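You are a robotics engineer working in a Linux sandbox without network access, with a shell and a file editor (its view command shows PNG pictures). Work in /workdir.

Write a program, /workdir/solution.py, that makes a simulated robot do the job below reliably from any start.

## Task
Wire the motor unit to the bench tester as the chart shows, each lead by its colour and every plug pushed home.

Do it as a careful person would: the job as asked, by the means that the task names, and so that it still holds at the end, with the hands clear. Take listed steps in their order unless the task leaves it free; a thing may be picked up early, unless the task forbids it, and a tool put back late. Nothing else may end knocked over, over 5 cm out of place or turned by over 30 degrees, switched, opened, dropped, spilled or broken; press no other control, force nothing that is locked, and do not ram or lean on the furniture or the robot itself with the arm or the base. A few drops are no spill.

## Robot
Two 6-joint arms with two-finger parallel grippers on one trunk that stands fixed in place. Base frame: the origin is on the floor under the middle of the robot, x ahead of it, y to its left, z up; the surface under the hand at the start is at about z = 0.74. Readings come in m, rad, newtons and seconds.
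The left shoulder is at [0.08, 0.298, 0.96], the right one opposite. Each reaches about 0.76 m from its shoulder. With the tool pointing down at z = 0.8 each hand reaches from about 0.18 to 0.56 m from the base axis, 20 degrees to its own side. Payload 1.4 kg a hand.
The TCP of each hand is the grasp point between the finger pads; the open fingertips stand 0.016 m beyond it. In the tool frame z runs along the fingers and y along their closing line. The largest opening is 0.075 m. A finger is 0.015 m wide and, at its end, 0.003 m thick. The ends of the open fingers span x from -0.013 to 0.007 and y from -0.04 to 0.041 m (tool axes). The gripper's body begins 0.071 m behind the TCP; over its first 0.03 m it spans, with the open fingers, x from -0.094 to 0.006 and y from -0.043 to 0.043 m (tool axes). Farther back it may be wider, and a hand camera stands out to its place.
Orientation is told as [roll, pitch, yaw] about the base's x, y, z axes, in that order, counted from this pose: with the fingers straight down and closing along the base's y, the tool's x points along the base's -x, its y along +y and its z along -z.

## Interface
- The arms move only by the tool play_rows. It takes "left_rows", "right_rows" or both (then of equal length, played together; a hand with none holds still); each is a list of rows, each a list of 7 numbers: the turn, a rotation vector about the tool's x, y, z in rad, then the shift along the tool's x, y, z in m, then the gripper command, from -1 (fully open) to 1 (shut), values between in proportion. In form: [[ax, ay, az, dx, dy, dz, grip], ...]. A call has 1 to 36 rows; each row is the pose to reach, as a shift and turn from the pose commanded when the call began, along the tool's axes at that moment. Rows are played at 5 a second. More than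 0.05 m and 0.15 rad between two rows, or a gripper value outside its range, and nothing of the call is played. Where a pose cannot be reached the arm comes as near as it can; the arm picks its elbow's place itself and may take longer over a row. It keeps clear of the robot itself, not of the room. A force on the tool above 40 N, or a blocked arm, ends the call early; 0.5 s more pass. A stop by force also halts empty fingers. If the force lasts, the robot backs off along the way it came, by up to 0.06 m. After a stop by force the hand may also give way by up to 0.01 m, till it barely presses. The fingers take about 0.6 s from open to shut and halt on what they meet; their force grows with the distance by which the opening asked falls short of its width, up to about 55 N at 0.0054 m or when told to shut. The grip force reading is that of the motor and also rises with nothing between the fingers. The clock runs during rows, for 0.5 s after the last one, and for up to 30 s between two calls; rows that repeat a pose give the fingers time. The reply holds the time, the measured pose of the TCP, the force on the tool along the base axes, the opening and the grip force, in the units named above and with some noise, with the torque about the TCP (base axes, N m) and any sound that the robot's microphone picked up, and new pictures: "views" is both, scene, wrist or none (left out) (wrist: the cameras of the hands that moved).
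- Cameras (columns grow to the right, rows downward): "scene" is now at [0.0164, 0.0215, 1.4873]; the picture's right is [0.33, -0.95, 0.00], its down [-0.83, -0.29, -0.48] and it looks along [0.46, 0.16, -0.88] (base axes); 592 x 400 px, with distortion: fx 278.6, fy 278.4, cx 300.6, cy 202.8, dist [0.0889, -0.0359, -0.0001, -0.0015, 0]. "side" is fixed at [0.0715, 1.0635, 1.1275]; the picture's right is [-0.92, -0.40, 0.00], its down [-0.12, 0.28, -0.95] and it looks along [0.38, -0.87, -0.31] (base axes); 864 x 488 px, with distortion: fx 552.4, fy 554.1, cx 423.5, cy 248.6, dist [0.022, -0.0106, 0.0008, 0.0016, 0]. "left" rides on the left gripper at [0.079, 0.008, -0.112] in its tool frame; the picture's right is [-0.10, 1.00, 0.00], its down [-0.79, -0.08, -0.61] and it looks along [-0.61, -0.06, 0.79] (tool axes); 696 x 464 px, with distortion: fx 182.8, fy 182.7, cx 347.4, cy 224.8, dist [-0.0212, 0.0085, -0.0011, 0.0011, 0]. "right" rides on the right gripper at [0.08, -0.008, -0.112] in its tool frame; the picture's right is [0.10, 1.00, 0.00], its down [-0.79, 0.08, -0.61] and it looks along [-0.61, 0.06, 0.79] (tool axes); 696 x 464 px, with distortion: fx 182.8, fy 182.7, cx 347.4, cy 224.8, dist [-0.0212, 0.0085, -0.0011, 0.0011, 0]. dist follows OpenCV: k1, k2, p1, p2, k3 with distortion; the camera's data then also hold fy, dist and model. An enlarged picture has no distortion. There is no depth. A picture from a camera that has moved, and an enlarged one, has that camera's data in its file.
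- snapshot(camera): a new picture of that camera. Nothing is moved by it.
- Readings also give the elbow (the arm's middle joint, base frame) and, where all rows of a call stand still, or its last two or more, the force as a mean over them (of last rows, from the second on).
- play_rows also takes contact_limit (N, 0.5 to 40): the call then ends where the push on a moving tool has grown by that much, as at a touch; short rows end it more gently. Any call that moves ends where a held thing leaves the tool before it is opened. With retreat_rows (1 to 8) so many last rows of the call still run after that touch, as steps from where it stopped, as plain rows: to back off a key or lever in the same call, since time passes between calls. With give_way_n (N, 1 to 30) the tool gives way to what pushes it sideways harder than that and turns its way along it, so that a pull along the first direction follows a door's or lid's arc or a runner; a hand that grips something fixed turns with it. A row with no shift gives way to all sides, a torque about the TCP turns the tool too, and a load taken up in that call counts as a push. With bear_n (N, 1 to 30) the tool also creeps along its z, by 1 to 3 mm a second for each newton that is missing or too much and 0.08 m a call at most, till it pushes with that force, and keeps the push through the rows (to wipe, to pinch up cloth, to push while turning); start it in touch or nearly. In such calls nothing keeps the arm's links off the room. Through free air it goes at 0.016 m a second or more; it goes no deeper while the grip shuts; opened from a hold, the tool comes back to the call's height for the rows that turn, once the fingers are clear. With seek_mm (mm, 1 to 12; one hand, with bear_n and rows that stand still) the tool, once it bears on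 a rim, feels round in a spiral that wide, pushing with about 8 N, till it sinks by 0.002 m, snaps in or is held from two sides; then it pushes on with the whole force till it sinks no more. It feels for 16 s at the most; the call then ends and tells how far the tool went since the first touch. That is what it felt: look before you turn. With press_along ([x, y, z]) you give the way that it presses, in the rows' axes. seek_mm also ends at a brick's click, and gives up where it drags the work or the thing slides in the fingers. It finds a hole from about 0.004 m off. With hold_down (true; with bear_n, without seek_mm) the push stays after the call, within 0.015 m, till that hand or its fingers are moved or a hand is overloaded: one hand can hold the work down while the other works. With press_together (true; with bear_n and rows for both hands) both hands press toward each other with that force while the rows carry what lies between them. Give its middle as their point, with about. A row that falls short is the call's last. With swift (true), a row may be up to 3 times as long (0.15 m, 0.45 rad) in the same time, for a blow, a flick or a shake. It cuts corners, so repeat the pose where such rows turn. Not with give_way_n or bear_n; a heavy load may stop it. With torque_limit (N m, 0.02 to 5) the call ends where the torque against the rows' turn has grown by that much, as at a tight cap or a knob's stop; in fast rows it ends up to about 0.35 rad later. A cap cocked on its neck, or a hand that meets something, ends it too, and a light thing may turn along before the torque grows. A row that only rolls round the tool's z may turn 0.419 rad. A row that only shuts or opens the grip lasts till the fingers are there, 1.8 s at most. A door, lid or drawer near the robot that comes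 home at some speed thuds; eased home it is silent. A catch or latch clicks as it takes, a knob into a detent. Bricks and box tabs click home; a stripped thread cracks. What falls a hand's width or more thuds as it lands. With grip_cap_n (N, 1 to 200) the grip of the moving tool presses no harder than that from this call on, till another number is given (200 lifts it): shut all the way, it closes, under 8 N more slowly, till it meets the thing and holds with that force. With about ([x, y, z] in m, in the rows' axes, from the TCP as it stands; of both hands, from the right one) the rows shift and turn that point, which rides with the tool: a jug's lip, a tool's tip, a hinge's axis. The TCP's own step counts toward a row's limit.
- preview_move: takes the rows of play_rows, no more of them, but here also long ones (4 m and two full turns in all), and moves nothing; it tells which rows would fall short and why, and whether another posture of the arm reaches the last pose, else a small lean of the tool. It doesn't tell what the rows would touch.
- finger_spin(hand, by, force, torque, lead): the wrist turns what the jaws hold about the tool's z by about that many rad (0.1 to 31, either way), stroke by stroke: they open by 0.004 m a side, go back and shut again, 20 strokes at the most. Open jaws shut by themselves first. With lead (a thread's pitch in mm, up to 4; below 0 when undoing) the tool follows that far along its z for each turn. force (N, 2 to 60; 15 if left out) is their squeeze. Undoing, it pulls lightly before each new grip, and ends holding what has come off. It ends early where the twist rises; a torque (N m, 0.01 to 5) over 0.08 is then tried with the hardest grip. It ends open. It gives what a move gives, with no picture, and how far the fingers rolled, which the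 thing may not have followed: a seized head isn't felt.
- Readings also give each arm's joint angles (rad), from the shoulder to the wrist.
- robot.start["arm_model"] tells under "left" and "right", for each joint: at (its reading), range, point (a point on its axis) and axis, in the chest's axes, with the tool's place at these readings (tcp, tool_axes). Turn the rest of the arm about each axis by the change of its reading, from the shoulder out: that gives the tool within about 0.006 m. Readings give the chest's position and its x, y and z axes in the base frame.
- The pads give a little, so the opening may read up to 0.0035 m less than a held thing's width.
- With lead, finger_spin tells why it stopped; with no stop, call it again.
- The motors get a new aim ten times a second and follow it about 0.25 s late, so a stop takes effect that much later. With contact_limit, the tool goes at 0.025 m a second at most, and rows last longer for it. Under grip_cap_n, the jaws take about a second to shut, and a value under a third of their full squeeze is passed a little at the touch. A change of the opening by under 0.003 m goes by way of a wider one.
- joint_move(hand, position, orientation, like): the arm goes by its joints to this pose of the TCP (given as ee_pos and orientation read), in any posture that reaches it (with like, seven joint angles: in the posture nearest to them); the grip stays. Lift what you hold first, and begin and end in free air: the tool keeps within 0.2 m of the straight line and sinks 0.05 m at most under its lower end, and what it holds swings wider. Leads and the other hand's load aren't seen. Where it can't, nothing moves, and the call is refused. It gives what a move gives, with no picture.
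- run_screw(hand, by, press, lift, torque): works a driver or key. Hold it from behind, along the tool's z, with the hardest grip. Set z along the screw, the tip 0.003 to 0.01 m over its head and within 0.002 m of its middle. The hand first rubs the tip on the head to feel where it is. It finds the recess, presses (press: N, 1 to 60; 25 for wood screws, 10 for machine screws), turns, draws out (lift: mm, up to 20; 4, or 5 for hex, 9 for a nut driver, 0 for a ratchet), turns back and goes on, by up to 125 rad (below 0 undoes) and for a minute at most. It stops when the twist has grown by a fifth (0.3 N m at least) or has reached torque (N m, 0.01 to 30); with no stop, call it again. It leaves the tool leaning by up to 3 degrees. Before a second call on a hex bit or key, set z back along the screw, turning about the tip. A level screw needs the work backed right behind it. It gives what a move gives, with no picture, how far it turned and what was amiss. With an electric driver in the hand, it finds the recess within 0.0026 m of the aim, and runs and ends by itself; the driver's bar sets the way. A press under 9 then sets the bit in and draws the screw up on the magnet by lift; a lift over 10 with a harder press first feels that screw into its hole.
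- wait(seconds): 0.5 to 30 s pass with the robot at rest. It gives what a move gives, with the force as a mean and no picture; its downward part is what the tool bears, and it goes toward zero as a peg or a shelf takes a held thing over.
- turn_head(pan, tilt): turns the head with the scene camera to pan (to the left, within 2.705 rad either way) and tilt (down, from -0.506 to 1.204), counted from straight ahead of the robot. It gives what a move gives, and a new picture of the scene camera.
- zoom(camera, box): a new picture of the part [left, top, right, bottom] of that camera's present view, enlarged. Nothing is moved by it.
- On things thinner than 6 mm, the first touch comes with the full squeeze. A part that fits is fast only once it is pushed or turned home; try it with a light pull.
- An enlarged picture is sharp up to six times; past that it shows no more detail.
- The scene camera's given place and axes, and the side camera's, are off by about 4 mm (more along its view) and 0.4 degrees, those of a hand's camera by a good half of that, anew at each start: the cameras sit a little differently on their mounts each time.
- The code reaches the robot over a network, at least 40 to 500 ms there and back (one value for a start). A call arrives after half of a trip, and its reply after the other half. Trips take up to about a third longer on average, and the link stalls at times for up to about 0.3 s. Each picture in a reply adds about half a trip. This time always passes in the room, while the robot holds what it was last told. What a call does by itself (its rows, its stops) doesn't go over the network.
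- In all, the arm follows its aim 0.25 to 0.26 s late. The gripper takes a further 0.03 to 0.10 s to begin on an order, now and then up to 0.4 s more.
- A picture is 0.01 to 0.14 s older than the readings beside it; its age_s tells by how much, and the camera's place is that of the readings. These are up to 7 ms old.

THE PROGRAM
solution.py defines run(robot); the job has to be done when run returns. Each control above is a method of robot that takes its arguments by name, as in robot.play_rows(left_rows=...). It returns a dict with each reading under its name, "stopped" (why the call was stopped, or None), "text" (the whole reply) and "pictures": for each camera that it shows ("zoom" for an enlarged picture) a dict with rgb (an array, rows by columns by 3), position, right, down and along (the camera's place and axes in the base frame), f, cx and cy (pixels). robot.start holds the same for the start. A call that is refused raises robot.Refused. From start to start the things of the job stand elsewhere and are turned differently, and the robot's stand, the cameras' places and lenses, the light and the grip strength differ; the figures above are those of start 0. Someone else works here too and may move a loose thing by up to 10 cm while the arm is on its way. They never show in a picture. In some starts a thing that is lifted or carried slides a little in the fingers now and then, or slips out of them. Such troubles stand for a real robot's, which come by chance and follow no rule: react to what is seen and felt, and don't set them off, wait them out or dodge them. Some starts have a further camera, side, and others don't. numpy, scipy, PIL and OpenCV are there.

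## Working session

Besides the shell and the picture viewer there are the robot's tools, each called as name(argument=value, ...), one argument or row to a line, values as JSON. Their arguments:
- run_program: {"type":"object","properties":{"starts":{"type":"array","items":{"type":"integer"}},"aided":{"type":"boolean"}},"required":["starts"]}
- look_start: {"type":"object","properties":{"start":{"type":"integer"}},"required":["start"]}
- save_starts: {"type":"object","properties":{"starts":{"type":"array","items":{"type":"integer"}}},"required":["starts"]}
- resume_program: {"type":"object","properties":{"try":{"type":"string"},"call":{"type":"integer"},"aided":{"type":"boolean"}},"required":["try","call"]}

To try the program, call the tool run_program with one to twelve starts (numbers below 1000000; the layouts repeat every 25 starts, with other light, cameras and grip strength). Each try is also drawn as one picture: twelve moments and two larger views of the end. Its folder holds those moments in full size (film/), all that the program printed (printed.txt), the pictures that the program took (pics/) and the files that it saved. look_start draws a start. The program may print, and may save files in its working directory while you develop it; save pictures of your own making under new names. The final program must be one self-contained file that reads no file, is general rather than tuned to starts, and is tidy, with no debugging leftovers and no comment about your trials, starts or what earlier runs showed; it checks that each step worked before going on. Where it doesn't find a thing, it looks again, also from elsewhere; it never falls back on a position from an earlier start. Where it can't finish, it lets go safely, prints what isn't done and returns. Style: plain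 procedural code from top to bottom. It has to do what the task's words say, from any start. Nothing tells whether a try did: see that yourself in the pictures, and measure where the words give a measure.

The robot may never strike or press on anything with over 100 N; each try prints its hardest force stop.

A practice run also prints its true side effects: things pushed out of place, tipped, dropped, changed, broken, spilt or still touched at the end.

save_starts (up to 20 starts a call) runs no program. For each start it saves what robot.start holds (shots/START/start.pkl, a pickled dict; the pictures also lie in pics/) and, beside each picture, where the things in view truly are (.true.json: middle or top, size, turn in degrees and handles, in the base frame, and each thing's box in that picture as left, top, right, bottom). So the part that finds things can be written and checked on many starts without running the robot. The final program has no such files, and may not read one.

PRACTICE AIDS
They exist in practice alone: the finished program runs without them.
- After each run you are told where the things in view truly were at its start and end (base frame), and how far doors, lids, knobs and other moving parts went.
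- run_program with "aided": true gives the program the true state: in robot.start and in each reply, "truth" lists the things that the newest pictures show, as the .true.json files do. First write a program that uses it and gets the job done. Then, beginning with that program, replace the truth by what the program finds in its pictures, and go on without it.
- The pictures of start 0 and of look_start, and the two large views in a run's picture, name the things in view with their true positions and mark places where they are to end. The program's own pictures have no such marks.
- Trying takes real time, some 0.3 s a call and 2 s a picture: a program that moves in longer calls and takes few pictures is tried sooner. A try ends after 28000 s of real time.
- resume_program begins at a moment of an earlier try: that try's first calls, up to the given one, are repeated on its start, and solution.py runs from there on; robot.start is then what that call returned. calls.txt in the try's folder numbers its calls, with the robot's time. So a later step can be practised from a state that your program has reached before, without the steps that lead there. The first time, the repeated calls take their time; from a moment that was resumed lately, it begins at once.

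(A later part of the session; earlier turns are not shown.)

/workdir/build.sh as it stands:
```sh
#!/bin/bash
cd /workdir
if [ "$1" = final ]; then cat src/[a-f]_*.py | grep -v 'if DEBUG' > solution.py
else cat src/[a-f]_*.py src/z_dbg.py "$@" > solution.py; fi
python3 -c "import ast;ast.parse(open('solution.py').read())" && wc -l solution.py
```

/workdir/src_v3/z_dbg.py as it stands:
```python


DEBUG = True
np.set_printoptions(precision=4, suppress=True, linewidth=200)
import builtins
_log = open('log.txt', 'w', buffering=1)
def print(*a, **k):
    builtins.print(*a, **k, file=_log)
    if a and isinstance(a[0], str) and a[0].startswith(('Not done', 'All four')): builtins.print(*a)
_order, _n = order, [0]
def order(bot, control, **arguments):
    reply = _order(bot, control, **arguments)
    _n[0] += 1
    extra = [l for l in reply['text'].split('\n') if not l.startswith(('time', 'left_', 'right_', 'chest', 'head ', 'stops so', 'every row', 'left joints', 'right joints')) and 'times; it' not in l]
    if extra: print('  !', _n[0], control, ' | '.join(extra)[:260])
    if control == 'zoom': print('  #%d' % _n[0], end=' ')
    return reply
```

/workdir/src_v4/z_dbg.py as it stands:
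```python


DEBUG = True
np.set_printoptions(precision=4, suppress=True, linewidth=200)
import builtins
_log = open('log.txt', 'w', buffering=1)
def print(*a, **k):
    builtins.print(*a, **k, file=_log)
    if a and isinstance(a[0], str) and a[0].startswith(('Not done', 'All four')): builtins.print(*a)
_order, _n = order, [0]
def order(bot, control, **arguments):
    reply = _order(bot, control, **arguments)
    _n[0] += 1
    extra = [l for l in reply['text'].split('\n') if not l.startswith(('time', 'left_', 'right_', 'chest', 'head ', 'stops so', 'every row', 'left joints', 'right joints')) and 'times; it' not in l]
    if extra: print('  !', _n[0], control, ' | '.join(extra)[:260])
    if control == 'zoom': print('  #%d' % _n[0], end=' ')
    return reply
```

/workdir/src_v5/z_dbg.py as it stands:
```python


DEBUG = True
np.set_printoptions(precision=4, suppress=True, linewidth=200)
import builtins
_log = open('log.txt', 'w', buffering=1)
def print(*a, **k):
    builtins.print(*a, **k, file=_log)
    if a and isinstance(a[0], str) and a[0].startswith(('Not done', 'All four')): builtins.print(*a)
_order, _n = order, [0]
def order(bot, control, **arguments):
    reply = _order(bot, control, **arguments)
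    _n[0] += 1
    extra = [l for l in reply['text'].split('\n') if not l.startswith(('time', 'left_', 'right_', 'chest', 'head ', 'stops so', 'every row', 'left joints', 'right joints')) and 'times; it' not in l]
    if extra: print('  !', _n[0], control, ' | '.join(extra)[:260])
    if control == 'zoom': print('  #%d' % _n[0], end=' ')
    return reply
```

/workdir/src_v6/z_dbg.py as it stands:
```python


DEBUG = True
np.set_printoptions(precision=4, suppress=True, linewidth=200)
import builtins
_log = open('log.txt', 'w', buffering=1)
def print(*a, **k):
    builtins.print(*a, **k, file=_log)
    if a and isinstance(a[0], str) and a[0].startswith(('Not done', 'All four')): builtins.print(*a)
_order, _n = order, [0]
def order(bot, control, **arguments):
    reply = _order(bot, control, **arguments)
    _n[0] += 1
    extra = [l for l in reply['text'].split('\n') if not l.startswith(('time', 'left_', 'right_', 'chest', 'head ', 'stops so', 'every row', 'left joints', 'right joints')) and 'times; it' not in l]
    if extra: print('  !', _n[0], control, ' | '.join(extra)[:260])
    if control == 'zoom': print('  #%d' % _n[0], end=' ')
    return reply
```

```bash
cd /workdir; cat src/a_head.py src/c_face.py src/d_move.py
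```

```text
"""Wire the motor unit to the bench tester as the chart shows.

The head camera reads the chart and finds the sockets and the plugs. Each plug is picked up by
its barrel, lined up with its socket in the hand camera and pushed in until it snaps home.
Lengths are in m, angles in rad, and places in the base frame unless told otherwise.
"""
from contextlib import suppress
from itertools import chain, product

import cv2
import numpy as np
from scipy.optimize import least_squares
from scipy.spatial.transform import Rotation

UP = np.array([0.0, 0.0, 1.0])
SIDE = {'left': 1, 'right': -1}
HUES = {'red': 0, 'yellow': 44, 'green': 138, 'blue': 222}
HUE_LIMITS = {'red': (16, 0.45), 'yellow': (14, 0.54), 'green': (35, 0.34), 'blue': (25, 0.42)}
# Against the pale bench, a plug's colour fades out this many pixels short of its edge.
EDGE_INSET = 0.5

# A plug: outlines as (place along the axis from the barrel's middle, radius); the pin leads.
BARREL = [(0.014, 0.0069), (0.0134, 0.0075), (-0.0125, 0.0075), (-0.014, 0.0063)]
SLEEVE = [(-0.014, 0.0041), (-0.023, 0.0029)]
PLUG_RADIUS = 0.0075
CABLE_RADIUS = 0.0025
PIN_TIP = 0.023
PIN_LENGTH = 0.009
LEAD_SPAN = 0.68
# Where else a plug may be, as (along, across, up, pitch) from where it is expected.
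OTHER_GUESSES = [(0, 0, 0, 0.25), (0, 0, 0, -0.25), (0, 0, 0.005, 0), (0, 0, -0.005, 0), (-0.008, 0, 0, 0),
                 (0, 0.005, 0, 0), (0, -0.005, 0, 0)]

# The bench and the two boxes. A face's frame has x into the box, y to the left and z up.
TABLE_Z = 0.74
OPEN_GROUND_X = 0.35
SOCKET_Z = 0.782
SOCKET_PITCH = 0.048
SOCKET_Y = SOCKET_PITCH * np.array([1.5, 0.5, -0.5, -1.5])
RING_PROUD = 0.0004
BOX_HALF_WIDTH = 0.105
BOX_DEPTH = 0.11
BOX_HEIGHT = {'motor unit': 0.088, 'tester': 0.112}
OVER_BOXES = 0.15

# The picture kept of a face: its extent (y, y, z, z), pixel size and the half size of a patch.
FACE_SPAN = (-0.100, 0.100, -0.034, 0.040)
FACE_PIXEL = 0.0004
PATCH = 14

# The hand. It leans forward by TILT, so that a plug taken from the table lies level in it.
TILT = np.radians(43)
OPEN, EASED, SHUT = 0.18, 0.3, 1.0
FINGER_REACH = 0.016
FINGERTIP = np.array([(0.0055, 0, 0.0145), (-0.0125, 0, 0.0145), (0.0055, 0.0077, -0.0125), (0.0055, 0.0028, 0.0148)])
HAND_EDGES = [[(0.006, 0.019, 0.016), (-0.006, 0.019, 0.016), (-0.058, 0.032, -0.0385), (-0.094, 0.043, -0.049),
               (-0.094, 0.043, -0.1), (0.006, 0.043, -0.1), (0.006, 0.043, -0.055), (0.006, 0.019, 0.016)],
              [(-0.094, 0.0, -0.055), (-0.094, 0.043, -0.055), (-0.06, 0.043, -0.055), (0.006, 0.043, -0.055),
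               (0.006, 0.0, -0.055), (0.006, 0.0, -0.1), (0.006, 0.043, -0.1)],
              [(0.006, 0.015, -0.13), (0.065, 0.02, -0.095), (0.1, 0.02, -0.12)]]
HAND_POINTS = np.concatenate([np.linspace(a, b, 8) * [1, side, 1] for edge in HAND_EDGES
                              for a, b in zip(edge, edge[1:]) for side in (-1, 1)])
# A grasp: the hand's twist against the plug, its tilt, its lean to one side, and its place along and aside.
PLUGGING_TURNS = [(twist, TILT, 0.0) for twist in np.radians([0, 8, -8, 16, -16, 24, -24, 32, -32])]
MOVING_TURNS = [(twist + flip, tilt, 0.0) for twist in np.radians([0, 12, -12, 23, -23, 32, -32])
                for tilt in (0.3, 0.0, TILT, -0.3, -0.15) for flip in (0.0, np.pi)]
LEANING_TURNS = [(twist, tilt, lean) for lean in (0.25, -0.25, 0.35, -0.35) for twist, tilt, _ in MOVING_TURNS
                 if abs(tilt) < TILT]
TAIL_GRASPS = [(twist, TILT, 0.0, -0.034, 0.0) for twist in (0.0, 0.4, -0.4, 0.8, -0.8)]
CABLE_GRASPS = [(*turns, 0.0, 0.0) for turns in MOVING_TURNS]
SQUARE_GRASP = (0.0, TILT, 0.0, 0.001, 0.0)
JOINTS = [0, 1, 3, 4, 5, 6]
JOINT_STIFFNESS = np.array([250.0, 280.0, 250.0, 11.0, 11.0, 8.0])
HEAD_POSES = [(0.15, 0.95), (0.5, 0.9), (-0.25, 0.9), (0.15, 0.65)]


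# ---------------------------------------------------------------- geometry

def unit(v):
    return v / np.linalg.norm(v, axis=-1, keepdims=True)


def turn(rotvec):
    return Rotation.from_rotvec(rotvec).as_matrix()


def turn_between(start, end):
    """The rotation vector, in base axes, that takes one set of axes to another."""
    return Rotation.from_matrix(end @ start.T).as_rotvec()


def direction(yaw, pitch=0.0):
    return np.array([np.cos(yaw) * np.cos(pitch), np.sin(yaw) * np.cos(pitch), np.sin(pitch)])


def heading(axis):
    return np.arctan2(axis[1], axis[0])


def frame_along(axis):
    left = unit(np.cross(UP, axis))
    return np.column_stack([axis, left, np.cross(axis, left)])


def tool_axes(roll, pitch, yaw):
    return Rotation.from_euler('xyz', [roll, pitch, yaw]).as_matrix() @ np.diag([-1.0, 1.0, -1.0])


def face_points(face, yz):
    origin, axes = face
    return origin + np.asarray(yz) @ axes[:, 1:].T


def socket_place(face, socket):
    return face_points(face, [SOCKET_Y[socket], 0.0])


# ---------------------------------------------------------------- pictures

def project(pic, points):
    points = np.asarray(points) - pic['position']
    depth = np.maximum(points @ pic['along'], 1e-3)
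    x, y = points @ pic['right'] / depth, points @ pic['down'] / depth
    return np.stack([pic['f'] * x + pic['cx'], pic.get('fy', pic['f']) * y + pic['cy']], -1)


def rays(pic, pixels):
    pixels = np.asarray(pixels, float)
    x = (pixels[..., :1] - pic['cx']) / pic['f']
    y = (pixels[..., 1:] - pic['cy']) / pic.get('fy', pic['f'])
    return unit(x * pic['right'] + y * pic['down'] + pic['along'])


def at_height(pic, pixels, z):
    ray = rays(pic, pixels)
    return pic['position'] + ray * (z - pic['position'][2]) / np.minimum(ray[..., 2:], -0.02)


def pixels_per_metre(pic, points):
    return pic['f'] / np.maximum((points - pic['position']) @ pic['along'], 0.02)


def sample(image, pixels):
    """The image's values at a table of pixel places."""
    return cv2.remap(image, np.ascontiguousarray(pixels, np.float32), None, cv2.INTER_LINEAR,
                     borderMode=cv2.BORDER_REPLICATE)


def blur(image, sigma):
    return cv2.GaussianBlur(image.astype(np.float32), (0, 0), sigma)


def grey(pic):
    return pic['rgb'].astype(np.float32).mean(2)


def colour_mask(pic, colour, strictness=1.0):
    """Pixels of that colour, once the camera's cast is taken off by the picture's pale parts."""
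    rgb = blur(pic['rgb'], 0.8) + 1
    some = rgb[::4, ::4].reshape(-1, 3)
    pale = np.vstack([some[(some.min(1) > 0.75 * some.max(1)) & (some.min(1) > 50)], np.ones(3)])
    white = np.median(pale / pale.mean(1, keepdims=True), 0).astype(np.float32)
    hue, saturation, value = cv2.split(cv2.cvtColor(rgb / white, cv2.COLOR_RGB2HSV))
    spread, least = HUE_LIMITS[colour]
    near = np.abs((hue - HUES[colour] + 180) % 360 - 180) < spread
    return (near & (saturation > strictness * least) & (value * saturation > 14)).astype(np.uint8)


def tint(pic, colour):
    """How far each pixel leans from grey toward the colour; a white sheen leaves it unchanged."""
    red, green, blue = cv2.split(blur(pic['rgb'], 0.7))
    lean = (red - (green + blue) / 2 + 0.866j * (green - blue)) * np.exp(-1j * np.radians(HUES[colour]))
    return np.maximum(lean.real - 0.7 * np.abs(lean.imag), 0).astype(np.float32)


def peak(scores):
    """The place (column, row) of the highest score, between the pixels, and that score."""
    row, col = np.unravel_index(scores.argmax(), scores.shape)
    if not (0 < row < scores.shape[0] - 1 and 0 < col < scores.shape[1] - 1):
        return np.array([col, row], float), 0.0
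    shift = [vertex(*scores[row, col - 1:col + 2]), vertex(*scores[row - 1:row + 2, col])]
    return np.array([col, row]) + shift, float(scores[row, col])


def vertex(before, middle, after):
    return np.clip((before - after) / (2 * np.minimum(before - 2 * middle + after, -1e-9)), -1, 1)


def rows_of_four(points, tolerance):
    """Index lists of four points in a line with even steps, to within that part of a step."""
    rows = []
    for first in range(len(points)):
        for last in range(len(points)):
            step = (points[last] - points[first]) / 3
            misses = np.linalg.norm(points[:, None] - points[first] - np.arange(4)[:, None] * step, axis=2)
            if misses.min(0).max() < tolerance * np.linalg.norm(step):
                rows.append(misses.argmin(0))
    return rows


# ---------------------------------------------------------------- seeing the chart and the boxes

def read_chart(pic):
    """The colours of the chart's upper and lower row of dots, from left to right, or None."""
    dots, colours = [], []
    for colour in HUES:
        mask = np.pad(colour_mask(pic, colour)[2:-2, 2:-2], 2)
        depth = blur(cv2.distanceTransform(mask, cv2.DIST_L2, 5), 0.8)
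        for _ in range(8):
            place, radius = peak(depth)
            if radius < 0.0035 * pic['f'] / 1.1:
                break
            cv2.circle(depth, tuple(int(v) for v in place.round()), int(3 * radius), 0, -1)
            dots.append(place)
            colours.append(colour)
    dots, rows = np.array(dots), []
    for row in rows_of_four(dots, 0.12):
        run = dots[row[3]] - dots[row[0]]
        if len({colours[k] for k in row}) == 4 and run[0] > max(2 * abs(run[1]), 0.08 * pic['f']):
            rows.append(row)
    if len(rows) != 2:
        return None
    upper, lower = sorted(rows, key=lambda row: dots[row, 1].mean())
    return [colours[k] for k in upper], [colours[k] for k in lower]


def socket_rows(pic):
    """Each row of four sockets in a head picture, as four places from left to right."""
    light, size = grey(pic), 0.002 * pic['f']
    dip = blur(light, 2 * size) - blur(light, 0.6 * size)
    rows, cols = np.nonzero((dip == cv2.dilate(dip, np.ones((5, 5)))) & (dip > 2))
    if len(rows) < 4:
        return []
    places = at_height(pic, np.column_stack([cols, rows]), SOCKET_Z)
    angles = np.linspace(0, 2 * np.pi, 16, endpoint=False)
    circle = np.column_stack([0 * angles, np.cos(angles), np.sin(angles)])
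    ring, hole = (sample(blur(light, 0.6), project(pic, places[:, None] + r * circle)) for r in (0.0062, 0.001))
    score = (ring.mean(1) - hole.mean(1)) / (ring.std(1) + 0.05 * ring.mean(1) + 1e-6)
    places = places[score > 3.2]
    found = []
    for row in rows_of_four(places, 0.05):
        step = (places[row[0]] - places[row[3]]) / 3
        if abs(np.linalg.norm(step) / SOCKET_PITCH - 1) < 0.1 and step[1] > 0.8 * SOCKET_PITCH:
            found.append(places[row])
    return found


def face_grid(span, step):
    return np.stack(np.meshgrid(np.arange(span[1], span[0] - step / 2, -step),
                                np.arange(span[3], span[2] - step / 2, -step)), -1)


def face_view(pic, face, span, step):
    """A part of the face as it would look from straight ahead."""
    return sample(grey(pic), project(pic, face_points(face, face_grid(span, step))))


def face_of_sockets(pic, sockets):
    """The face on which four sockets lie; each hole is centred by its symmetry."""
    for _ in range(3):
        axes = frame_along(unit(np.cross(sockets[0] - sockets[3], UP)))
        centred = []
        for place in sockets:
            view = face_view(pic, (place, axes), (-0.011, 0.011, -0.011, 0.011), 2e-4)
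            mirrored = view[::-1, ::-1][12:-12, 12:-12].copy()
            half = len(mirrored) // 2
            disc = cv2.circle(np.zeros_like(mirrored), (half, half), half, 1, -1)
            shift = peak(cv2.matchTemplate(view, mirrored, cv2.TM_CCOEFF_NORMED, mask=disc))[0] - 12
            centred.append(face_points((place, axes), -shift * 1e-4))
        sockets = at_height(pic, project(pic, centred), SOCKET_Z)
    scale = 3 * SOCKET_PITCH / np.linalg.norm(sockets[0] - sockets[3])
    return pic['position'] + scale * (sockets.mean(0) - pic['position']), axes


def learn_box(pic, sockets):
    """Keep a box's face and its marked spots, so that a hand camera can find its place by them."""
    face = face_of_sockets(pic, sockets)
    view = face_view(pic, face, FACE_SPAN, FACE_PIXEL)
    image = np.log(blur(view, 1.0) + 8)
    marked = np.pad(cv2.cornerMinEigenVal(image, 2 * PATCH - 3, 3)[PATCH:-PATCH, PATCH:-PATCH], PATCH)
    spots, faintest = [], 0.03 * marked.max()
    while marked.max() > faintest:
        row, col = np.unravel_index(marked.argmax(), marked.shape)
        spots.append((col, row))
        cv2.circle(marked, (int(col), int(row)), 12, 0, -1)
    spots = np.array(spots)
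    drawn = face_grid(FACE_SPAN, FACE_PIXEL)[spots[:, 1], spots[:, 0]]
    # The print lies a little behind the sockets' rings, which shifts it in a slanting view.
    slant = (face_points(face, drawn) - pic['position']) @ face[1]
    printed = np.hypot(np.abs(drawn[:, :1] - SOCKET_Y).min(1), drawn[:, 1]) > 0.015
    true = drawn + RING_PROUD * printed[:, None] * slant[:, 1:] / slant[:, :1]
    rings = np.median(sample(grey(pic), project(pic, [[socket_place(face, k) + 0.007 * UP for k in range(4)]])))
    return {'face': face, 'image': image, 'spots': spots, 'drawn': drawn, 'true': true,
            'shade': np.median(view) / rings}


def spot_scores(pic, box, face, reach, stride=1):
    """For each spot of the box, how well it matches at each shift within reach."""
    span = np.array(FACE_SPAN) + reach * FACE_PIXEL * np.array([-1, 1, -1, 1])
    view = cv2.GaussianBlur(face_view(pic, face, span, FACE_PIXEL), (0, 0), 0.5, sigmaY=1.2)
    view, scores = np.log(blur(view, 1.0) + 8), []
    for col, row in box['spots'] - PATCH:
        wide, size = 2 * (PATCH + reach) + 1, 2 * PATCH + 1
        area = view[row:row + wide:stride, col:col + wide:stride].copy()
        patch = box['image'][row:row + size:stride, col:col + size:stride].copy()
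        scores.append(cv2.matchTemplate(area, patch, cv2.TM_CCOEFF_NORMED))
    return scores


def see_face(pic, box, guess):
    """Where the box's face is according to this hand picture, or None if it isn't recognised."""
    eye = pic['position']
    votes = sum(cv2.dilate(np.clip(scores - 0.6, 0, 1) ** 2, np.ones((7, 7)))
                for scores in spot_scores(pic, box, guess, 100, 2))
    face = face_points(guess, (100 - 2 * peak(blur(votes, 2))[0]) * FACE_PIXEL), guess[1]

    def moved(x):
        return eye + turn(x[3:]) @ (face[0] - eye) + x[:3], turn(x[3:]) @ face[1]

    def misses(x):
        origin, axes = moved(x)
        hits = eye + sights * ((origin - eye) @ axes[:, 0] / (sights @ axes[:, 0]))[:, None]
        return (hits - origin) @ axes[:, 1:] - box['true'][matched]

    def residuals(x):
        miss, (origin, axes) = misses(x) / softness, moved(x)
        size = np.linalg.norm(miss, axis=1, keepdims=True) + 1e-9
        return np.concatenate([(miss * np.sqrt(np.log1p(size ** 2)) / size).ravel(),
                               turn_between(guess[1], axes) / 0.1, (origin - guess[0]) / 0.03])

    for reach, softness in ((24, 2e-3), (14, 1e-3), (8, 4e-4), (4, 2e-4), (3, 2e-4)):
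        shifts, scores = map(np.array, zip(*map(peak, spot_scores(pic, box, face, reach))))
        matched = scores > 0.82
        if matched.sum() < 12:
            return None
        sights = unit(face_points(face, (box['drawn'] - (shifts - reach) * FACE_PIXEL)[matched]) - eye)
        x = least_squares(residuals, np.zeros(6), x_scale=[1e-3] * 3 + [1e-2] * 3, max_nfev=30).x
        agreeing = np.sum(np.linalg.norm(misses(x), axis=1) < 4e-4)
        face = moved(x)
    if DEBUG: print('      face', agreeing, 'of', matched.sum(), len(matched))
    return face if agreeing >= 20 else None


# ---------------------------------------------------------------- moving and looking

def begin(robot):
    """All that is known about the robot and the job; every step is handed this."""
    start = robot.start
    bot = {'robot': robot, 'now': start, 'heard': '', 'head': None, 'views': dict(start['pictures']),
           'arms': start['arm_model'], 'aim': {}, 'grip': {}, 'mount': {}, 'mount_error': {'scene': np.zeros(3)},
           'parked': {}, 'boxes': {}, 'jobs': []}
    for hand in SIDE:
        place, axes = bot['aim'][hand] = pose(bot, hand)
        view = bot['views'][hand]
        bot['mount'][hand] = np.array([view['position'] - place, view['right'], view['down'], view['along']]) @ axes
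        bot['mount_error'][hand], bot['grip'][hand], bot['parked'][hand] = np.zeros(3), OPEN, False
    return bot


def order(bot, control, **arguments):
    reply = getattr(bot['robot'], control)(**arguments)
    if 'left_ee_pos' in reply:
        bot['now'] = reply
    bot['heard'] += ''.join(line for line in reply['text'].split('\n') if line.startswith('heard'))
    return reply


def pose(bot, hand):
    return np.array(bot['now'][hand + '_ee_pos']), tool_axes(*bot['now'][hand + '_orientation'])


def row_to(bot, hand, place, axes):
    start, start_axes = bot['aim'][hand]
    row = [*turn_between(start_axes, axes) @ start_axes, *(place - start) @ start_axes, bot['grip'][hand]]
    return [float(value) for value in row]


def travel(bot, hand, poses, step=0.02, **limits):
    """Move the hand straight from pose to pose, by `step` a row. False if it didn't get there."""
    path = [bot['aim'][hand]]
    for place, axes in poses:
        start, start_axes = path[-1]
        swing = turn_between(start_axes, axes)
        count = int(max(np.linalg.norm(place - start) / step, np.linalg.norm(swing) / min(0.14, 25 * step))) + 1
        path += [(start + part * (place - start), turn(part * swing) @ start_axes)
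                 for part in np.arange(1, count + 1) / count]
    path = path[1:] + path[-1:]
    bot['parked'][hand] = False
    for first in range(0, len(path), 36):
        piece = path[first:first + 36]
        reply = order(bot, 'play_rows', **{hand + '_rows': [row_to(bot, hand, *each) for each in piece]}, **limits)
        if reply['stopped'] or 'out of reach' in reply['text']:
            bot['aim'][hand] = pose(bot, hand)
            return False
        bot['aim'][hand] = piece[-1]
    return True


def steer(bot, hand, place, axes):
    """The aim that should bring the hand to a pose, given how far the soft joints trail now."""
    (aim, aim_axes), (now, now_axes) = bot['aim'][hand], pose(bot, hand)
    return aim + place - now, axes @ now_axes.T @ aim_axes


def set_grip(bot, hand, grip):
    bot['grip'][hand] = grip
    reply = order(bot, 'play_rows', **{hand + '_rows': [row_to(bot, hand, *bot['aim'][hand])] * 3})
    if reply['stopped']:
        bot['aim'][hand] = pose(bot, hand)


def holds_barrel(bot, hand):
    return 0.0105 < bot['now'][hand + '_grip_width'] < 0.017


def in_reach(bot, hand, poses):
    reply = order(bot, 'preview_move', **{hand + '_rows': [row_to(bot, hand, *each) for each in poses]})
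    return 'short' not in reply['text']


def raised(bot, hand, rise, lean=0.2):
    """The hand's pose that much higher, on a way that leans from the boxes or from the robot."""
    place, axes = bot['aim'][hand]
    return place + [np.clip(OPEN_GROUND_X - place[0], -lean * rise, lean * rise), 0, rise], axes


def park(bot, hand):
    """Take the empty hand up and out to its side, clear of the head's view."""
    place, orientation = np.array([0.12, 0.62 * SIDE[hand], 1.05]), [0.0, -0.3, 1.3 * SIDE[hand]]
    for lean in (0.2, 0.5, 1.0):
        if bot['parked'][hand]:
            return
        bot['grip'][hand] = OPEN
        way = [raised(bot, hand, max(0.0, 0.93 - bot['aim'][hand][0][2]), lean), (place, tool_axes(*orientation))]
        bot['parked'][hand] = travel(bot, hand, way, 0.04)
        if not bot['parked'][hand] and pose(bot, hand)[0][2] > 0.91:
            with suppress(bot['robot'].Refused):
                reply = order(bot, 'joint_move', hand=hand, position=place.tolist(), orientation=orientation)
                bot['aim'][hand], bot['parked'][hand] = pose(bot, hand), not reply['stopped']


def arm_chain(arm, angles):
    """The tool's pose and each joint's axis and pivot, in the chest's axes."""
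    axes, offset, spindles, pivots = np.eye(3), np.zeros(3), [], []
    for joint in JOINTS:
        spindle, pivot = unit(np.array(arm['axis'][joint])), np.array(arm['point'][joint])
        spindles.append(axes @ spindle)
        pivots.append(axes @ pivot + offset)
        swing = turn(spindle * (angles[joint] - arm['at'][joint]))
        axes, offset = axes @ swing, offset + axes @ (pivot - swing @ pivot)
    return axes @ arm['tcp'] + offset, axes @ np.array(arm['tool_axes']).T, np.array(spindles), np.array(pivots)


def leaning(bot, hand, aim, force, point):
    """The aim at which the soft joints press with that force at a point of the tool, and not aside."""
    angles = np.array(bot['now'][hand + '_joint angles'])
    place, axes, spindles, pivots = arm_chain(bot['arms'][hand], angles)
    angles[JOINTS] += np.cross(spindles, place + axes @ point - pivots) @ force / JOINT_STIFFNESS
    bent, bent_axes, _, _ = arm_chain(bot['arms'][hand], angles)
    return aim[0] + bent - place, bent_axes @ axes.T @ aim[1]


def face_head(bot, head_pose):
    if bot['head'] != head_pose:
        bot['views']['scene'] = order(bot, 'turn_head', pan=head_pose[0], tilt=head_pose[1])['pictures']['scene']
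        bot['head'] = head_pose


def look(bot, camera, point, span):
    """An enlarged picture that shows about `span` across at the point."""
    view, axes = dict(bot['views'][camera]), np.eye(3)
    if camera in SIDE:
        place, axes = pose(bot, camera)
        offset, view['right'], view['down'], view['along'] = bot['mount'][camera] @ axes.T
        view['position'] = place + offset
    size = np.array(view['rgb'].shape[1::-1])
    half = size / 2 * np.clip(span * pixels_per_metre(view, point) / size[0], 1 / 6, 0.9)
    middle = np.clip(project(view, point), half, size - half)
    box = [int(edge) for edge in np.concatenate([middle - half, middle + half])]
    pic = order(bot, 'zoom', camera=camera, box=box)['pictures']['zoom']
    return dict(pic, position=pic['position'] - axes @ bot['mount_error'][camera])


def fingertips_off(bot, hand, pic):
    """How far from their true place the open fingertips seem to be in the picture; zero if not seen."""
    (place, axes), opening = pose(bot, hand), bot['now'][hand + '_grip_width']
    light, tips = np.log(blur(pic['rgb'].max(2), 0.7) + 8), []
    for side in (-1, 1):
        corners = project(pic, place + (FINGERTIP + [0, opening / 2, 0]) * [1, side, 1] @ axes.T)
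        half = int(0.007 * pixels_per_metre(pic, place + axes @ FINGERTIP[0]))
        drawn = np.full((2 * half + 1, 2 * half + 1), 255, np.uint8)
        cv2.fillPoly(drawn, [np.int32(16 * (corners - corners[0] + half))], 0, cv2.LINE_AA, 4)
        wedge = blur(drawn, 0.7) - blur(drawn, 6)
        tips.append(peak(cv2.matchTemplate(light - blur(light, 6), wedge, cv2.TM_CCOEFF_NORMED))[0] + half)
    sights = rays(pic, tips)
    sights /= (sights @ (sights.mean(0) @ axes * [1, 0, 1] @ axes.T))[:, None]
    across = sights[1] - sights[0]
    if across @ axes[:, 1] <= 0.9995 * np.linalg.norm(across):
        return np.zeros(3)
    off = pic['position'] + sights.mean(0) * opening / np.linalg.norm(across) - place - axes @ FINGERTIP[0]
    return off if np.linalg.norm(off) < 0.01 else np.zeros(3)
```

```bash
cd /workdir; cp -r src src_v7; ./build.sh resume_run.py; grep -c lesson solution.py; grep 'carry\|    tip\|push\|home h\|MISS\|seated\|lesson\|room' runs/044_start5021/log.txt
```

```text
1314 solution.py
3
=== 542 s motor unit red try 1 carry
    tip [-28.2   1.7  -7. ] [-2.2 -2.3]
    tip [-11.    1.8   0.6] [-0.4 -0.3]
    tip [-4.  -0.6 -0.3] [-0.   0.3]
    tip [ 8.5 -1.1 -1.5] [0.2 1. ]
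    tip [11.4 -1.2 -1.5] [0.1 1.1]
    push [15.7 -2.5 -1.3]
    tip [12.6 -1.2 -1.4] [0.3 1.4]
    push [23.9  1.2 -4.1]
    home heard: snap [-15.4, -2.7, -5.8]
    seated 1.6 [-20.8, -2.0, 0.2]
```

resume_program(
  try="041_start5021",
  call=333,
)

```text
start 5021: the program ran to its end; ended at 583 s after 46 calls; force stops 0; side effects: none; picture: runs/045_start5021/film.png
truly, at the start (base frame, m): red lead middle [0.391, 0.287, 0.743]; red plug middle [0.479, 0.648, 0.747], turned -36.0 degrees; red plug middle [0.353, -0.081, 0.747], turned -161.0 degrees; blue lead middle [0.246, 0.169, 0.743]; blue plug middle [0.273, 0.543, 0.747], turned -28.0 degrees; blue plug middle [0.277, -0.204, 0.747], turned -152.0 degrees; yellow lead middle [0.402, 0.152, 0.743]; yellow plug middle [0.397, 0.525, 0.747], turned -23.0 degrees; yellow plug middle [0.457, -0.216, 0.747], turned -147.0 degrees; green lead middle [0.317, 0.205, 0.743]; green plug middle [0.33, 0.579, 0.747], turned -26.0 degrees; green plug middle [0.363, -0.166, 0.747], turned -150.0 degrees
truly, at the end (base frame, m): red lead middle [0.339, 0.257, 0.755]; red plug middle [0.452, 0.531, 0.782], turned -88.0 degrees; red plug middle [0.452, -0.044, 0.782], turned -90.0 degrees; blue lead middle [0.293, 0.24, 0.754]; blue plug middle [0.451, 0.484, 0.781], turned -91.0 degrees; blue plug middle [0.451, 0.052, 0.782], turned -88.0 degrees; yellow lead middle [0.334, 0.161, 0.754]; yellow plug middle [0.451, 0.436, 0.783], turned -89.0 degrees; yellow plug middle [0.452, -0.092, 0.782], turned -90.0 degrees; green lead middle [0.275, 0.2, 0.754]; green plug middle [0.451, 0.388, 0.783], turned -89.0 degrees; green plug middle [0.451, 0.004, 0.783], turned -89.0 degrees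; outlet guard middle [0.305, 0.82, 0.77], turned -90.0 degrees
All four leads are wired as the chart shows.
```

```bash
cd /workdir; grep 'carry\|    tip\|push\|home h\|MISS\|seated\|lesson\|room\|face' runs/045_start5021/log.txt; echo; grep 'carry\|    tip\|push\|home h\|MISS\|seated\|lesson\|room\|face' runs/043_start5021/log.txt | head -120; cat resume_run.py | cut -c1-200 | head -50
```

```text
=== 542 s motor unit red try 1 carry
  #19       face 50 of 72 261
    tip [-28.    1.6  -6.5] [-2.1 -2.3]
  #21       face 48 of 65 261
    tip [-11.6   1.5   0.5] [-0.5 -0.4]
  #23       face 48 of 62 261
    tip [-1.8  0.9  0.6] [0.2 1.2]
  #25       face 47 of 58 261
    tip [6.9 2.8 1.4] [0.6 1.9]
    MISS  [-10.3, -2.8, 1.8]
    lesson [ 4.8 -0.9 -0.5]
  #28       face 47 of 60 261
    tip [-17.5  -0.3  -2.8] [1.4 0.3]
  #30       face 46 of 60 261
    tip [-3.1  3.9  3.7] [-0.2  1.9]
  #32       face 45 of 61 261
    tip [-2.6 -0.7  0.2] [-0.7 -0.5]
  #34       face 42 of 52 261
    tip [ 5.5 -0.4 -1.2] [-0.5 -0.9]
    home heard: snap [-11.9, 0.3, -0.5]
    seated 2.0 [-22.0, -5.8, 3.0]

=== 542 s motor unit red try 1 carry
  #19       face 49 of 72 261
    tip [-27.6   1.5  -6.4] [-2.6 -2.6]
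  #21       face 48 of 65 261
    tip [-11.9   1.9   0.5] [0.  0.2]
  #23       face 48 of 62 261
    tip [-2.   0.6  0.9] [0.3 1.2]
  #25       face 48 of 60 261
    tip [6.7 2.4 1.4] [0.5 1.4]
  #27       face 48 of 61 261
    tip [7.1 2.5 1.2] [0.8 1.1]
    push [10.6 -1.3  2.9]
  #29       face 45 of 60 261
    tip [6.9 2.5 1.1] [0.9 1. ]
    push [13.3 -0.9  4.7]
  #31       face 48 of 61 261
    tip [6.9 2.5 1.1] [1.  1.1]
    push [17.1 -0.1  5.3]
    MISS  [-25.6, -2.6, 0.0]
  #35       face 47 of 61 261
    tip [-12.7  -1.8  -3.1] [1.4 0.3]
  #37       face 47 of 62 261
    tip [-2.3  3.4  4. ] [-0.6  1.5]
  #39       face 51 of 67 261
    tip [-2.8 -0.   0.6] [-0.1 -0.2]
  #41       face 42 of 53 261
    tip [ 7.9 -0.5 -0.1] [-0.7  0.1]
  #43       face 42 of 53 261
    tip [10.8 -1.3 -1.5] [-0.7 -0.3]
    push [16.8  1.1 -4.1]
  #45       face 43 of 52 261
    tip [11.8 -1.3 -1.6] [-0.8 -0.1]
    push [24.8  2.2 -6.2]
    home heard: snap [-15.5, -1.0, -8.2]
    seated 2.0 [-20.9, -2.6, 2.0]
ARM = {'left': {'at': [-0.52639, 0.08186, 0.0, 1.61844, 1.43798, 1.57725, -0.51976], 'range': [[-2.58309, 3.01942], [-1.53589, 2.05949], [0.0, 0.0], [0.03491, 3.05433], [-1.53589, 1.53589], [0.03491, 
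_begin = begin
def begin(robot):
    start = dict(robot.wait(seconds=0.5), arm_model=ARM)
    start['pictures'] = {c: robot.snapshot(camera=c)['pictures'][c] for c in ('scene', 'left', 'right')}
    class P: pass
    p = P(); p.start = start
    bot = _begin(p); bot['robot'] = robot
    return bot
wire_front_leads = check_sockets

import base64, zlib, pickle
BLOB = 'eJxUvWVXXFvQNRol7u7u7p6suBN3IyEuQBvQjkeAoEESIMETgpMQJIExVv2Q91e83++c1efe5z5njFTv3rKkVsmctXZzUoYFHUNW3xw7ZMiQN/HueOdiT9wLt2No0DFs9c0ROPn0YewTx/DVN4fi+LBjxM3h+Nz/dLdj5NnhmY6o2Aex8Y+fxLrGPonjwVjH
def unplain(v):
    if isinstance(v, dict): return {k: unplain(x) for k, x in v.items()}
    if isinstance(v, tuple) and v[0] == 'A': return np.frombuffer(v[3], v[1]).reshape(v[2]).copy()
    if isinstance(v, tuple): return tuple(map(unplain, v))
    return v
def find_boxes(bot):
    bot['boxes'] = unplain(pickle.loads(zlib.decompress(base64.b64decode(BLOB))))
    level_head(bot)
    return True
```

```bash
cd /workdir; ./build.sh final; cp solution.py final_v7.py; grep -c DEBUG solution.py; awk 'length>120' solution.py | wc -l; python3 -m pyflakes solution.py 2>&1 | head; python3 -c "import ast;ast.parse(open('solution.py').read())"; diff final_v6.py final_v7.py; cat src/b_plug.py src/e_survey.py | grep -v 'if DEBUG'
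```

```text
1250 solution.py
0
0
python3.13: No module named pyflakes
709c709
<                                 'state': 'out', 'held': None, 'tries': 0, 'failed': [],
---
>                                 'state': 'out', 'held': None, 'tries': 0, 'failed': [], 'face_off': np.zeros(3),
1048c1048
<     box['by_hand'][hand] = face
---
>     face = box['by_hand'][hand] = face[0] + face[1] @ job['face_off'], face[1]
1114,1116c1114,1121
<     if 'snap' not in bot['heard']:
<         travel(bot, hand, [pushing(-0.012)], 0.005)
<     return 'snap' in bot['heard']
---
>     if 'snap' in bot['heard']:
>         return True
>     travel(bot, hand, [pushing(-0.012)], 0.005)
>     if tip is not None and tip[0] < PIN_LENGTH and np.linalg.norm(tip[1:]) > 0.0012:
>         # The pin stood on the rim: the face lies about that deep, and the hole rather to the other side.
>         lesson = np.append(0.7 * tip[0], -0.001 * unit(tip[1:]))
>         job['face_off'] = np.clip(job['face_off'] + lesson, [0, -0.0015, -0.0015], [0.006, 0.0015, 0.0015])
>     return False


# ---------------------------------------------------------------- seeing plugs

def outline(pic, centre, axis, profile):
    """Sides (start, run, outward normal) of the outline of a round part in the picture."""
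    angles = np.linspace(0, 2 * np.pi, 48, endpoint=False)
    circle = np.column_stack([np.cos(angles), np.sin(angles)]) @ frame_along(axis)[:, 1:].T
    pixels = project(pic, np.concatenate([centre + s * axis + r * circle for s, r in profile]))
    corners = pixels[cv2.convexHull(pixels.astype(np.float32), returnPoints=False)[:, 0]]
    runs = np.roll(corners, -1, 0) - corners
    keep = np.linalg.norm(runs, axis=1) > 1e-3
    return corners[keep], runs[keep], unit(runs[keep])[:, ::-1] * [1, -1]


def beyond(sides, pixels):
    """How far pixels lie outside an outline."""
    corners, _, normals = sides
    return (pixels @ normals.T - np.sum(normals * corners, 1)).max(1)


def along_outline(sides, count):
    corners, runs, normals = sides
    lengths = np.linalg.norm(runs, axis=1)
    starts = np.cumsum(lengths) - lengths
    places = (np.arange(count) + 0.5) / count * lengths.sum()
    k = np.searchsorted(starts, places) - 1
    return corners[k] + runs[k] * ((places - starts[k]) / lengths[k])[:, None], normals[k]


def colour_edges(tinted, pixels, normals, reach):
    """From each pixel, the nearby place along its normal where the colour ends."""
    steps = np.arange(-reach - 3, reach + 3.01, 0.5)
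    values = sample(tinted, pixels[:, None] + steps[:, None] * normals[:, None])
    fall = values[:, 5:-7] - values[:, 7:-5]
    ends = np.clip(1 - values[:, 12:] / (values[:, 1:-11] + 1) - 0.3, 0, 1)
    score = fall * ends
    best, rows = np.clip(score.argmax(1), 1, score.shape[1] - 2), np.arange(len(pixels))
    shift = steps[best + 6] + 0.5 * vertex(fall[rows, best - 1], fall[rows, best], fall[rows, best + 1])
    return (pixels + shift[:, None] * normals)[score[rows, best] > 1.2]


def fit_plug(pic, colour, centre, axis, doubt, held=False):
    """Fit the plug's shape to the picture, from a guess that is good to about `doubt`
    (along, across, up, yaw, pitch). Gives centre, axis and the part of the outline that fits."""
    tinted, frame = tint(pic, colour), frame_along(axis)
    radius = PLUG_RADIUS * pixels_per_metre(pic, centre)
    x, nudges = np.zeros(5), np.diag([2e-5] * 3 + [5e-4] * 2)

    def placed(x):
        return centre + frame @ x[:3], frame @ direction(x[3], x[4])

    def misses(x):
        return np.concatenate([beyond(outline(pic, *placed(x), BARREL), rim) + (0 if held else EDGE_INSET),
                               beyond(outline(pic, *placed(x), SLEEVE), collar)])

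    def residuals(x):
        miss = misses(x) / max(0.7, reach / 4)
        return np.concatenate([0.4 * np.sign(miss) * np.sqrt(np.log1p(miss ** 2)), x / doubt])

    def slopes(x):
        here = residuals(x)
        return np.column_stack([(residuals(x + nudge) - here) / nudge.sum() for nudge in nudges])

    for part in (0.6, 0.35, 0.15, 0.07):
        reach = max(2, round(part * radius))
        middle, forward = placed(x)
        pixels, normals = along_outline(outline(pic, middle, forward, BARREL), 120)
        if held:
            # The fingers hide the upper flanks.
            rear, above = project(pic, middle - 0.0125 * forward + [0 * UP, 0.001 * UP])
            clear = ((pixels - rear) @ (above - rear) < 0) | (normals @ unit(above - rear) > 0.7)
            pixels, normals = pixels[clear], normals[clear]
        rim, wanted = colour_edges(tinted, pixels, normals, reach), len(pixels)
        if len(rim) < 20:
            return centre, axis, 0.0
        pixels, normals = along_outline(outline(pic, middle, forward, SLEEVE), 40)
        on_barrel = beyond(outline(pic, middle, forward, BARREL), pixels) < -0.25 * radius
        collar = np.empty((0, 2))
        if on_barrel.any() and forward @ unit(middle - pic['position']) > 0.5:
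            collar = colour_edges(tinted, pixels[on_barrel], -normals[on_barrel], reach)
        x = least_squares(residuals, x, slopes, x_scale=nudges.sum(1), max_nfev=12).x
    fitting = np.abs(misses(x)[:len(rim)]) < max(0.8, 0.025 * radius)
    return *placed(x), fitting.sum() / wanted


def refit_plug(pic, colour, centre, axis, doubt, held=False):
    """Like fit_plug, but where the guess fits badly the plug is also sought round about it."""
    fits, frame = [fit_plug(pic, colour, centre, axis, doubt, held)], frame_along(axis)
    if fits[0][2] < 0.65:
        fits += [fit_plug(pic, colour, centre + frame @ move, frame @ direction(0, slope),
                          np.multiply(doubt, [2, 1, 2, 1, 2]), held) for *move, slope in OTHER_GUESSES]
    return max(fits, key=lambda each: each[2] + 0.12 * (each is fits[0]))


def likeliest_axis(pic, coloured, centre):
    """The level axis that best explains a coloured blob as a barrel with its dark sleeve and
    its cable behind it, and a score for that."""
    frames = np.array([frame_along(direction(yaw)) for yaw in np.radians(np.arange(0, 360, 10))])
    body = [[s, t, 0] for s in (-0.011, 0.011) for t in (-0.005, 0.005)]
    flanks = [[s, t, 0] for s in (-0.008, 0.008) for t in (-0.013, 0.013)]
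    sleeve = [[-s, 0, 0.001] for s in (0.017, 0.019, 0.021)]
    cable = [[-s, 0, 0] for s in (0.026, 0.029, 0.032)]

    def seen(image, spots):
        return sample(image, project(pic, centre + np.array(spots) @ frames.transpose(0, 2, 1))).mean(1)

    light = blur(pic['rgb'].max(2), 1.0)
    dark = np.clip(1 - seen(light, sleeve) / (seen(light, body) + 1), 0, 1)
    score = seen(coloured, body) - seen(coloured, flanks) + dark + 0.5 * seen(coloured, cable)
    # In doubt, the plug points away from the robot.
    best = np.argmax(score + 0.15 * frames[:, 0, 0])
    return frames[best, :, 0], score[best]


def lying_plugs(pic, colour, doubt_up, pitches):
    """The plugs of that colour that lie on the table in the picture, as (centre, axis)."""
    height, width = pic['rgb'].shape[:2]
    pixels = np.stack(np.meshgrid(np.arange(width), np.arange(height)), -1)
    scale = pixels_per_metre(pic, at_height(pic, pixels, TABLE_Z + PLUG_RADIUS))
    plugs, blobs_taken = [], []
    # The last pass bridges a cable that hangs across the plug.
    for strictness, gap in ((0.7, 3), (1.0, 3), (0.45, 3), (0.7, int(0.004 * np.median(scale)) * 2 + 1)):
        mask = cv2.morphologyEx(colour_mask(pic, colour, strictness), cv2.MORPH_CLOSE, np.ones((gap, gap)))
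        thick = (cv2.distanceTransform(mask, cv2.DIST_L2, 5) > 0.0043 * scale) & (scale > 500)
        _, _, blobs, middles = cv2.connectedComponentsWithStats(thick.astype(np.uint8))
        for blob, middle in list(zip(blobs, middles))[1:30]:
            place = at_height(pic, middle, TABLE_Z + PLUG_RADIUS)
            size = 0.018 * pixels_per_metre(pic, place)
            if (blob[2:4].max() > 3 * size or min(*middle, *([width, height] - middle)) < size
                    or any(np.linalg.norm(middle - taken) < size for taken in blobs_taken)):
                continue
            level, score = likeliest_axis(pic, blur(mask, 1.0), place)
            for pitch in pitches if score > 1.0 else []:
                guess = at_height(pic, middle, TABLE_Z + PLUG_RADIUS - 0.012 * pitch), direction(heading(level), pitch)
                centre, axis, fit = fit_plug(pic, colour, *guess, [0.01, 0.01, doubt_up, 0.4, 0.08])
                if fit > 0.52:
                    plugs.append((centre, axis))
                    blobs_taken.append(middle)
                    break
    return plugs


def lying_cable(pic, colour, middle, reach):
    """Stretches of the cable of that colour within reach of a place, each told like a plug."""
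    rows, cols = np.nonzero(colour_mask(pic, colour, 0.85))
    points = at_height(pic, np.column_stack([cols, rows]), TABLE_Z + CABLE_RADIUS)[:, :2]
    points, stretches = points[np.linalg.norm(points - middle[:2], axis=1) < reach], []
    for seed in 0.012 * np.unique(np.round(points / 0.012), axis=0):
        near = points[np.linalg.norm(points - seed, axis=1) < 0.015]
        if len(near) > 20:
            spread, axes = np.linalg.eigh(np.cov(near.T))
            if spread[0] < CABLE_RADIUS ** 2 and spread[1] > 0.0065 ** 2:
                stretches.append((np.append(near.mean(0), TABLE_Z + PLUG_RADIUS), np.append(axes[:, 1], 0)))
    return stretches


# ---------------------------------------------------------------- what the head finds

def find_boxes(bot):
    """Find both rows of sockets; the dark box is the motor unit, the pale one the tester."""
    for head_pose in HEAD_POSES:
        face_head(bot, head_pose)
        for y in (0.38, -0.12, 0.13, 0.63, -0.37):
            for sockets in socket_rows(look(bot, 'scene', np.array([0.5, y, SOCKET_Z]), 0.6)):
                if any(np.linalg.norm(box['face'][0] - sockets.mean(0)) < 0.1 for box in bot['boxes'].values()):
                    continue
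                pic = look(bot, 'scene', sockets.mean(0), 0.3)
                for close in socket_rows(pic)[:1]:
                    box = learn_box(pic, close)
                    name = 'motor unit' if box['shade'] < 0.75 else 'tester'
                    bot['boxes'][name] = dict(box, height=BOX_HEIGHT[name], by_hand={})
            if len(bot['boxes']) == 2:
                level_head(bot)
                return True
    return False


def level_head(bot):
    """Correct the head camera's height by the height at which it sees the sockets."""
    bot['mount_error']['scene'] = (between_boxes(bot)[2] - SOCKET_Z) * UP
    for box in bot['boxes'].values():
        box['face'] = box['face'][0] - bot['mount_error']['scene'], box['face'][1]


def between_boxes(bot):
    return np.mean([box['face'][0] for box in bot['boxes'].values()], 0)


def find_chart(bot):
    for head_pose in HEAD_POSES:
        face_head(bot, head_pose)
        for y, span in ((-0.05, 0.7), (-0.05, 0.45), (0.35, 0.7), (-0.45, 0.7)):
            rows = read_chart(look(bot, 'scene', between_boxes(bot) + [0.25, y, 0.11], span))
            if rows:
                return rows
    return None


def list_jobs(bot, motor_colours, tester_colours):
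    """One job for each socket. Each box is filled from its inner end outward, so that no plug
    has to be carried across a cable that already hangs from it."""
    motor_is_left = bot['boxes']['motor unit']['face'][0][1] > bot['boxes']['tester']['face'][0][1]
    for name, colours in (('motor unit', motor_colours), ('tester', tester_colours)):
        hand = 'left' if motor_is_left == (name == 'motor unit') else 'right'
        for socket in ((3, 2, 1, 0) if hand == 'left' else (0, 1, 2, 3)):
            box = bot['boxes'][name]
            bot['jobs'].append({'name': name, 'box': box, 'socket': socket, 'colour': colours[socket], 'hand': hand,
                                'state': 'out', 'held': None, 'tries': 0, 'failed': [], 'face_off': np.zeros(3),
                                'near': box['face'][0] + [-0.12, 0.14 * SIDE[hand], -0.035]})


def other_end(bot, job):
    return next(each for each in bot['jobs'] if each['colour'] == job['colour'] and each is not job)


def plugs_by_head(bot, pic, colour):
    """Loose plugs only: those in a socket seem to lie behind the face."""
    return [plug for plug in lying_plugs(pic, colour, 0.001, [0.0]) if plug[0][0] < between_boxes(bot)[0] + 0.12
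            and all(box_distance(box, plug[0][None]) > 0.004 for box in bot['boxes'].values())]


def find_plug(bot, job):
    """The job's plug and the head picture that shows it, or None: near where it was, else anywhere."""
    middle, side = between_boxes(bot), SIDE[job['hand']]
    other_is_in = other_end(bot, job)['state'] != 'out'
    for head_pose in HEAD_POSES[:3]:
        face_head(bot, head_pose)
        spots = [(job['near'], 0.5)] + [(middle + [-0.12, y * side, -0.035], 0.65) for y in (0.35, 0.05, 0.6, -0.3)]
        for spot, span in spots:
            pic = look(bot, 'scene', spot, span)
            plugs = [plug for plug in plugs_by_head(bot, pic, job['colour'])
                     if other_is_in or (plug[0][1] - middle[1]) * side > -0.05]
            if plugs:
                plug = max(plugs, key=lambda plug: plug[0][1] * side)
                job['near'] = plug[0]
                return plug, with_others(pic, job['colour'])
    return None


def with_others(pic, colour):
    """The picture with a mask of the leads of all other colours."""
    return dict(pic, others=sum(colour_mask(pic, other) for other in HUES if other != colour).astype(np.float32))


def clutter(pic, plug):
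    """How much of the ground that the fingers need is covered by other leads."""
    ground = np.stack(np.meshgrid(np.linspace(-0.022, 0.016, 20), np.linspace(-0.02, 0.02, 21), [0.0]), -1)[:, :, 0]
    return sample(pic['others'], project(pic, plug[0] - 0.004 * UP + ground @ frame_along(plug[1]).T)).mean()


def is_covered(pic, plug):
    """Whether another lead lies across the plug."""
    spine = plug[0] + np.linspace(-0.03, 0.014, 45)[:, None] * plug[1] + 0.004 * UP
    return sample(pic['others'], project(pic, spine[None])).sum() > 2


def check_sockets(bot):
    """Set each job to 'home', 'proud' or 'out' by what the head sees."""
    face_head(bot, HEAD_POSES[0])
    for name, box in bot['boxes'].items():
        face, inward = box['face'], box['face'][1][:, 0]
        pic = look(bot, 'scene', face[0] - 0.015 * inward, 0.3)
        for job in (job for job in bot['jobs'] if job['name'] == name):
            seat = socket_place(face, job['socket']) - (PIN_TIP - PIN_LENGTH) * inward
            centre, axis, fit = fit_plug(pic, job['colour'], seat, inward, [0.005, 0.002, 0.0003, 0.05, 0.03])
            off = (centre - seat) @ face[1]
            is_in = fit > 0.4 and abs(off[1]) < 0.003 and axis @ inward > 0.97
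            job['state'] = 'out' if not is_in else 'home' if off[0] > -0.0012 else 'proud'
            job['seen'] = centre, axis
```

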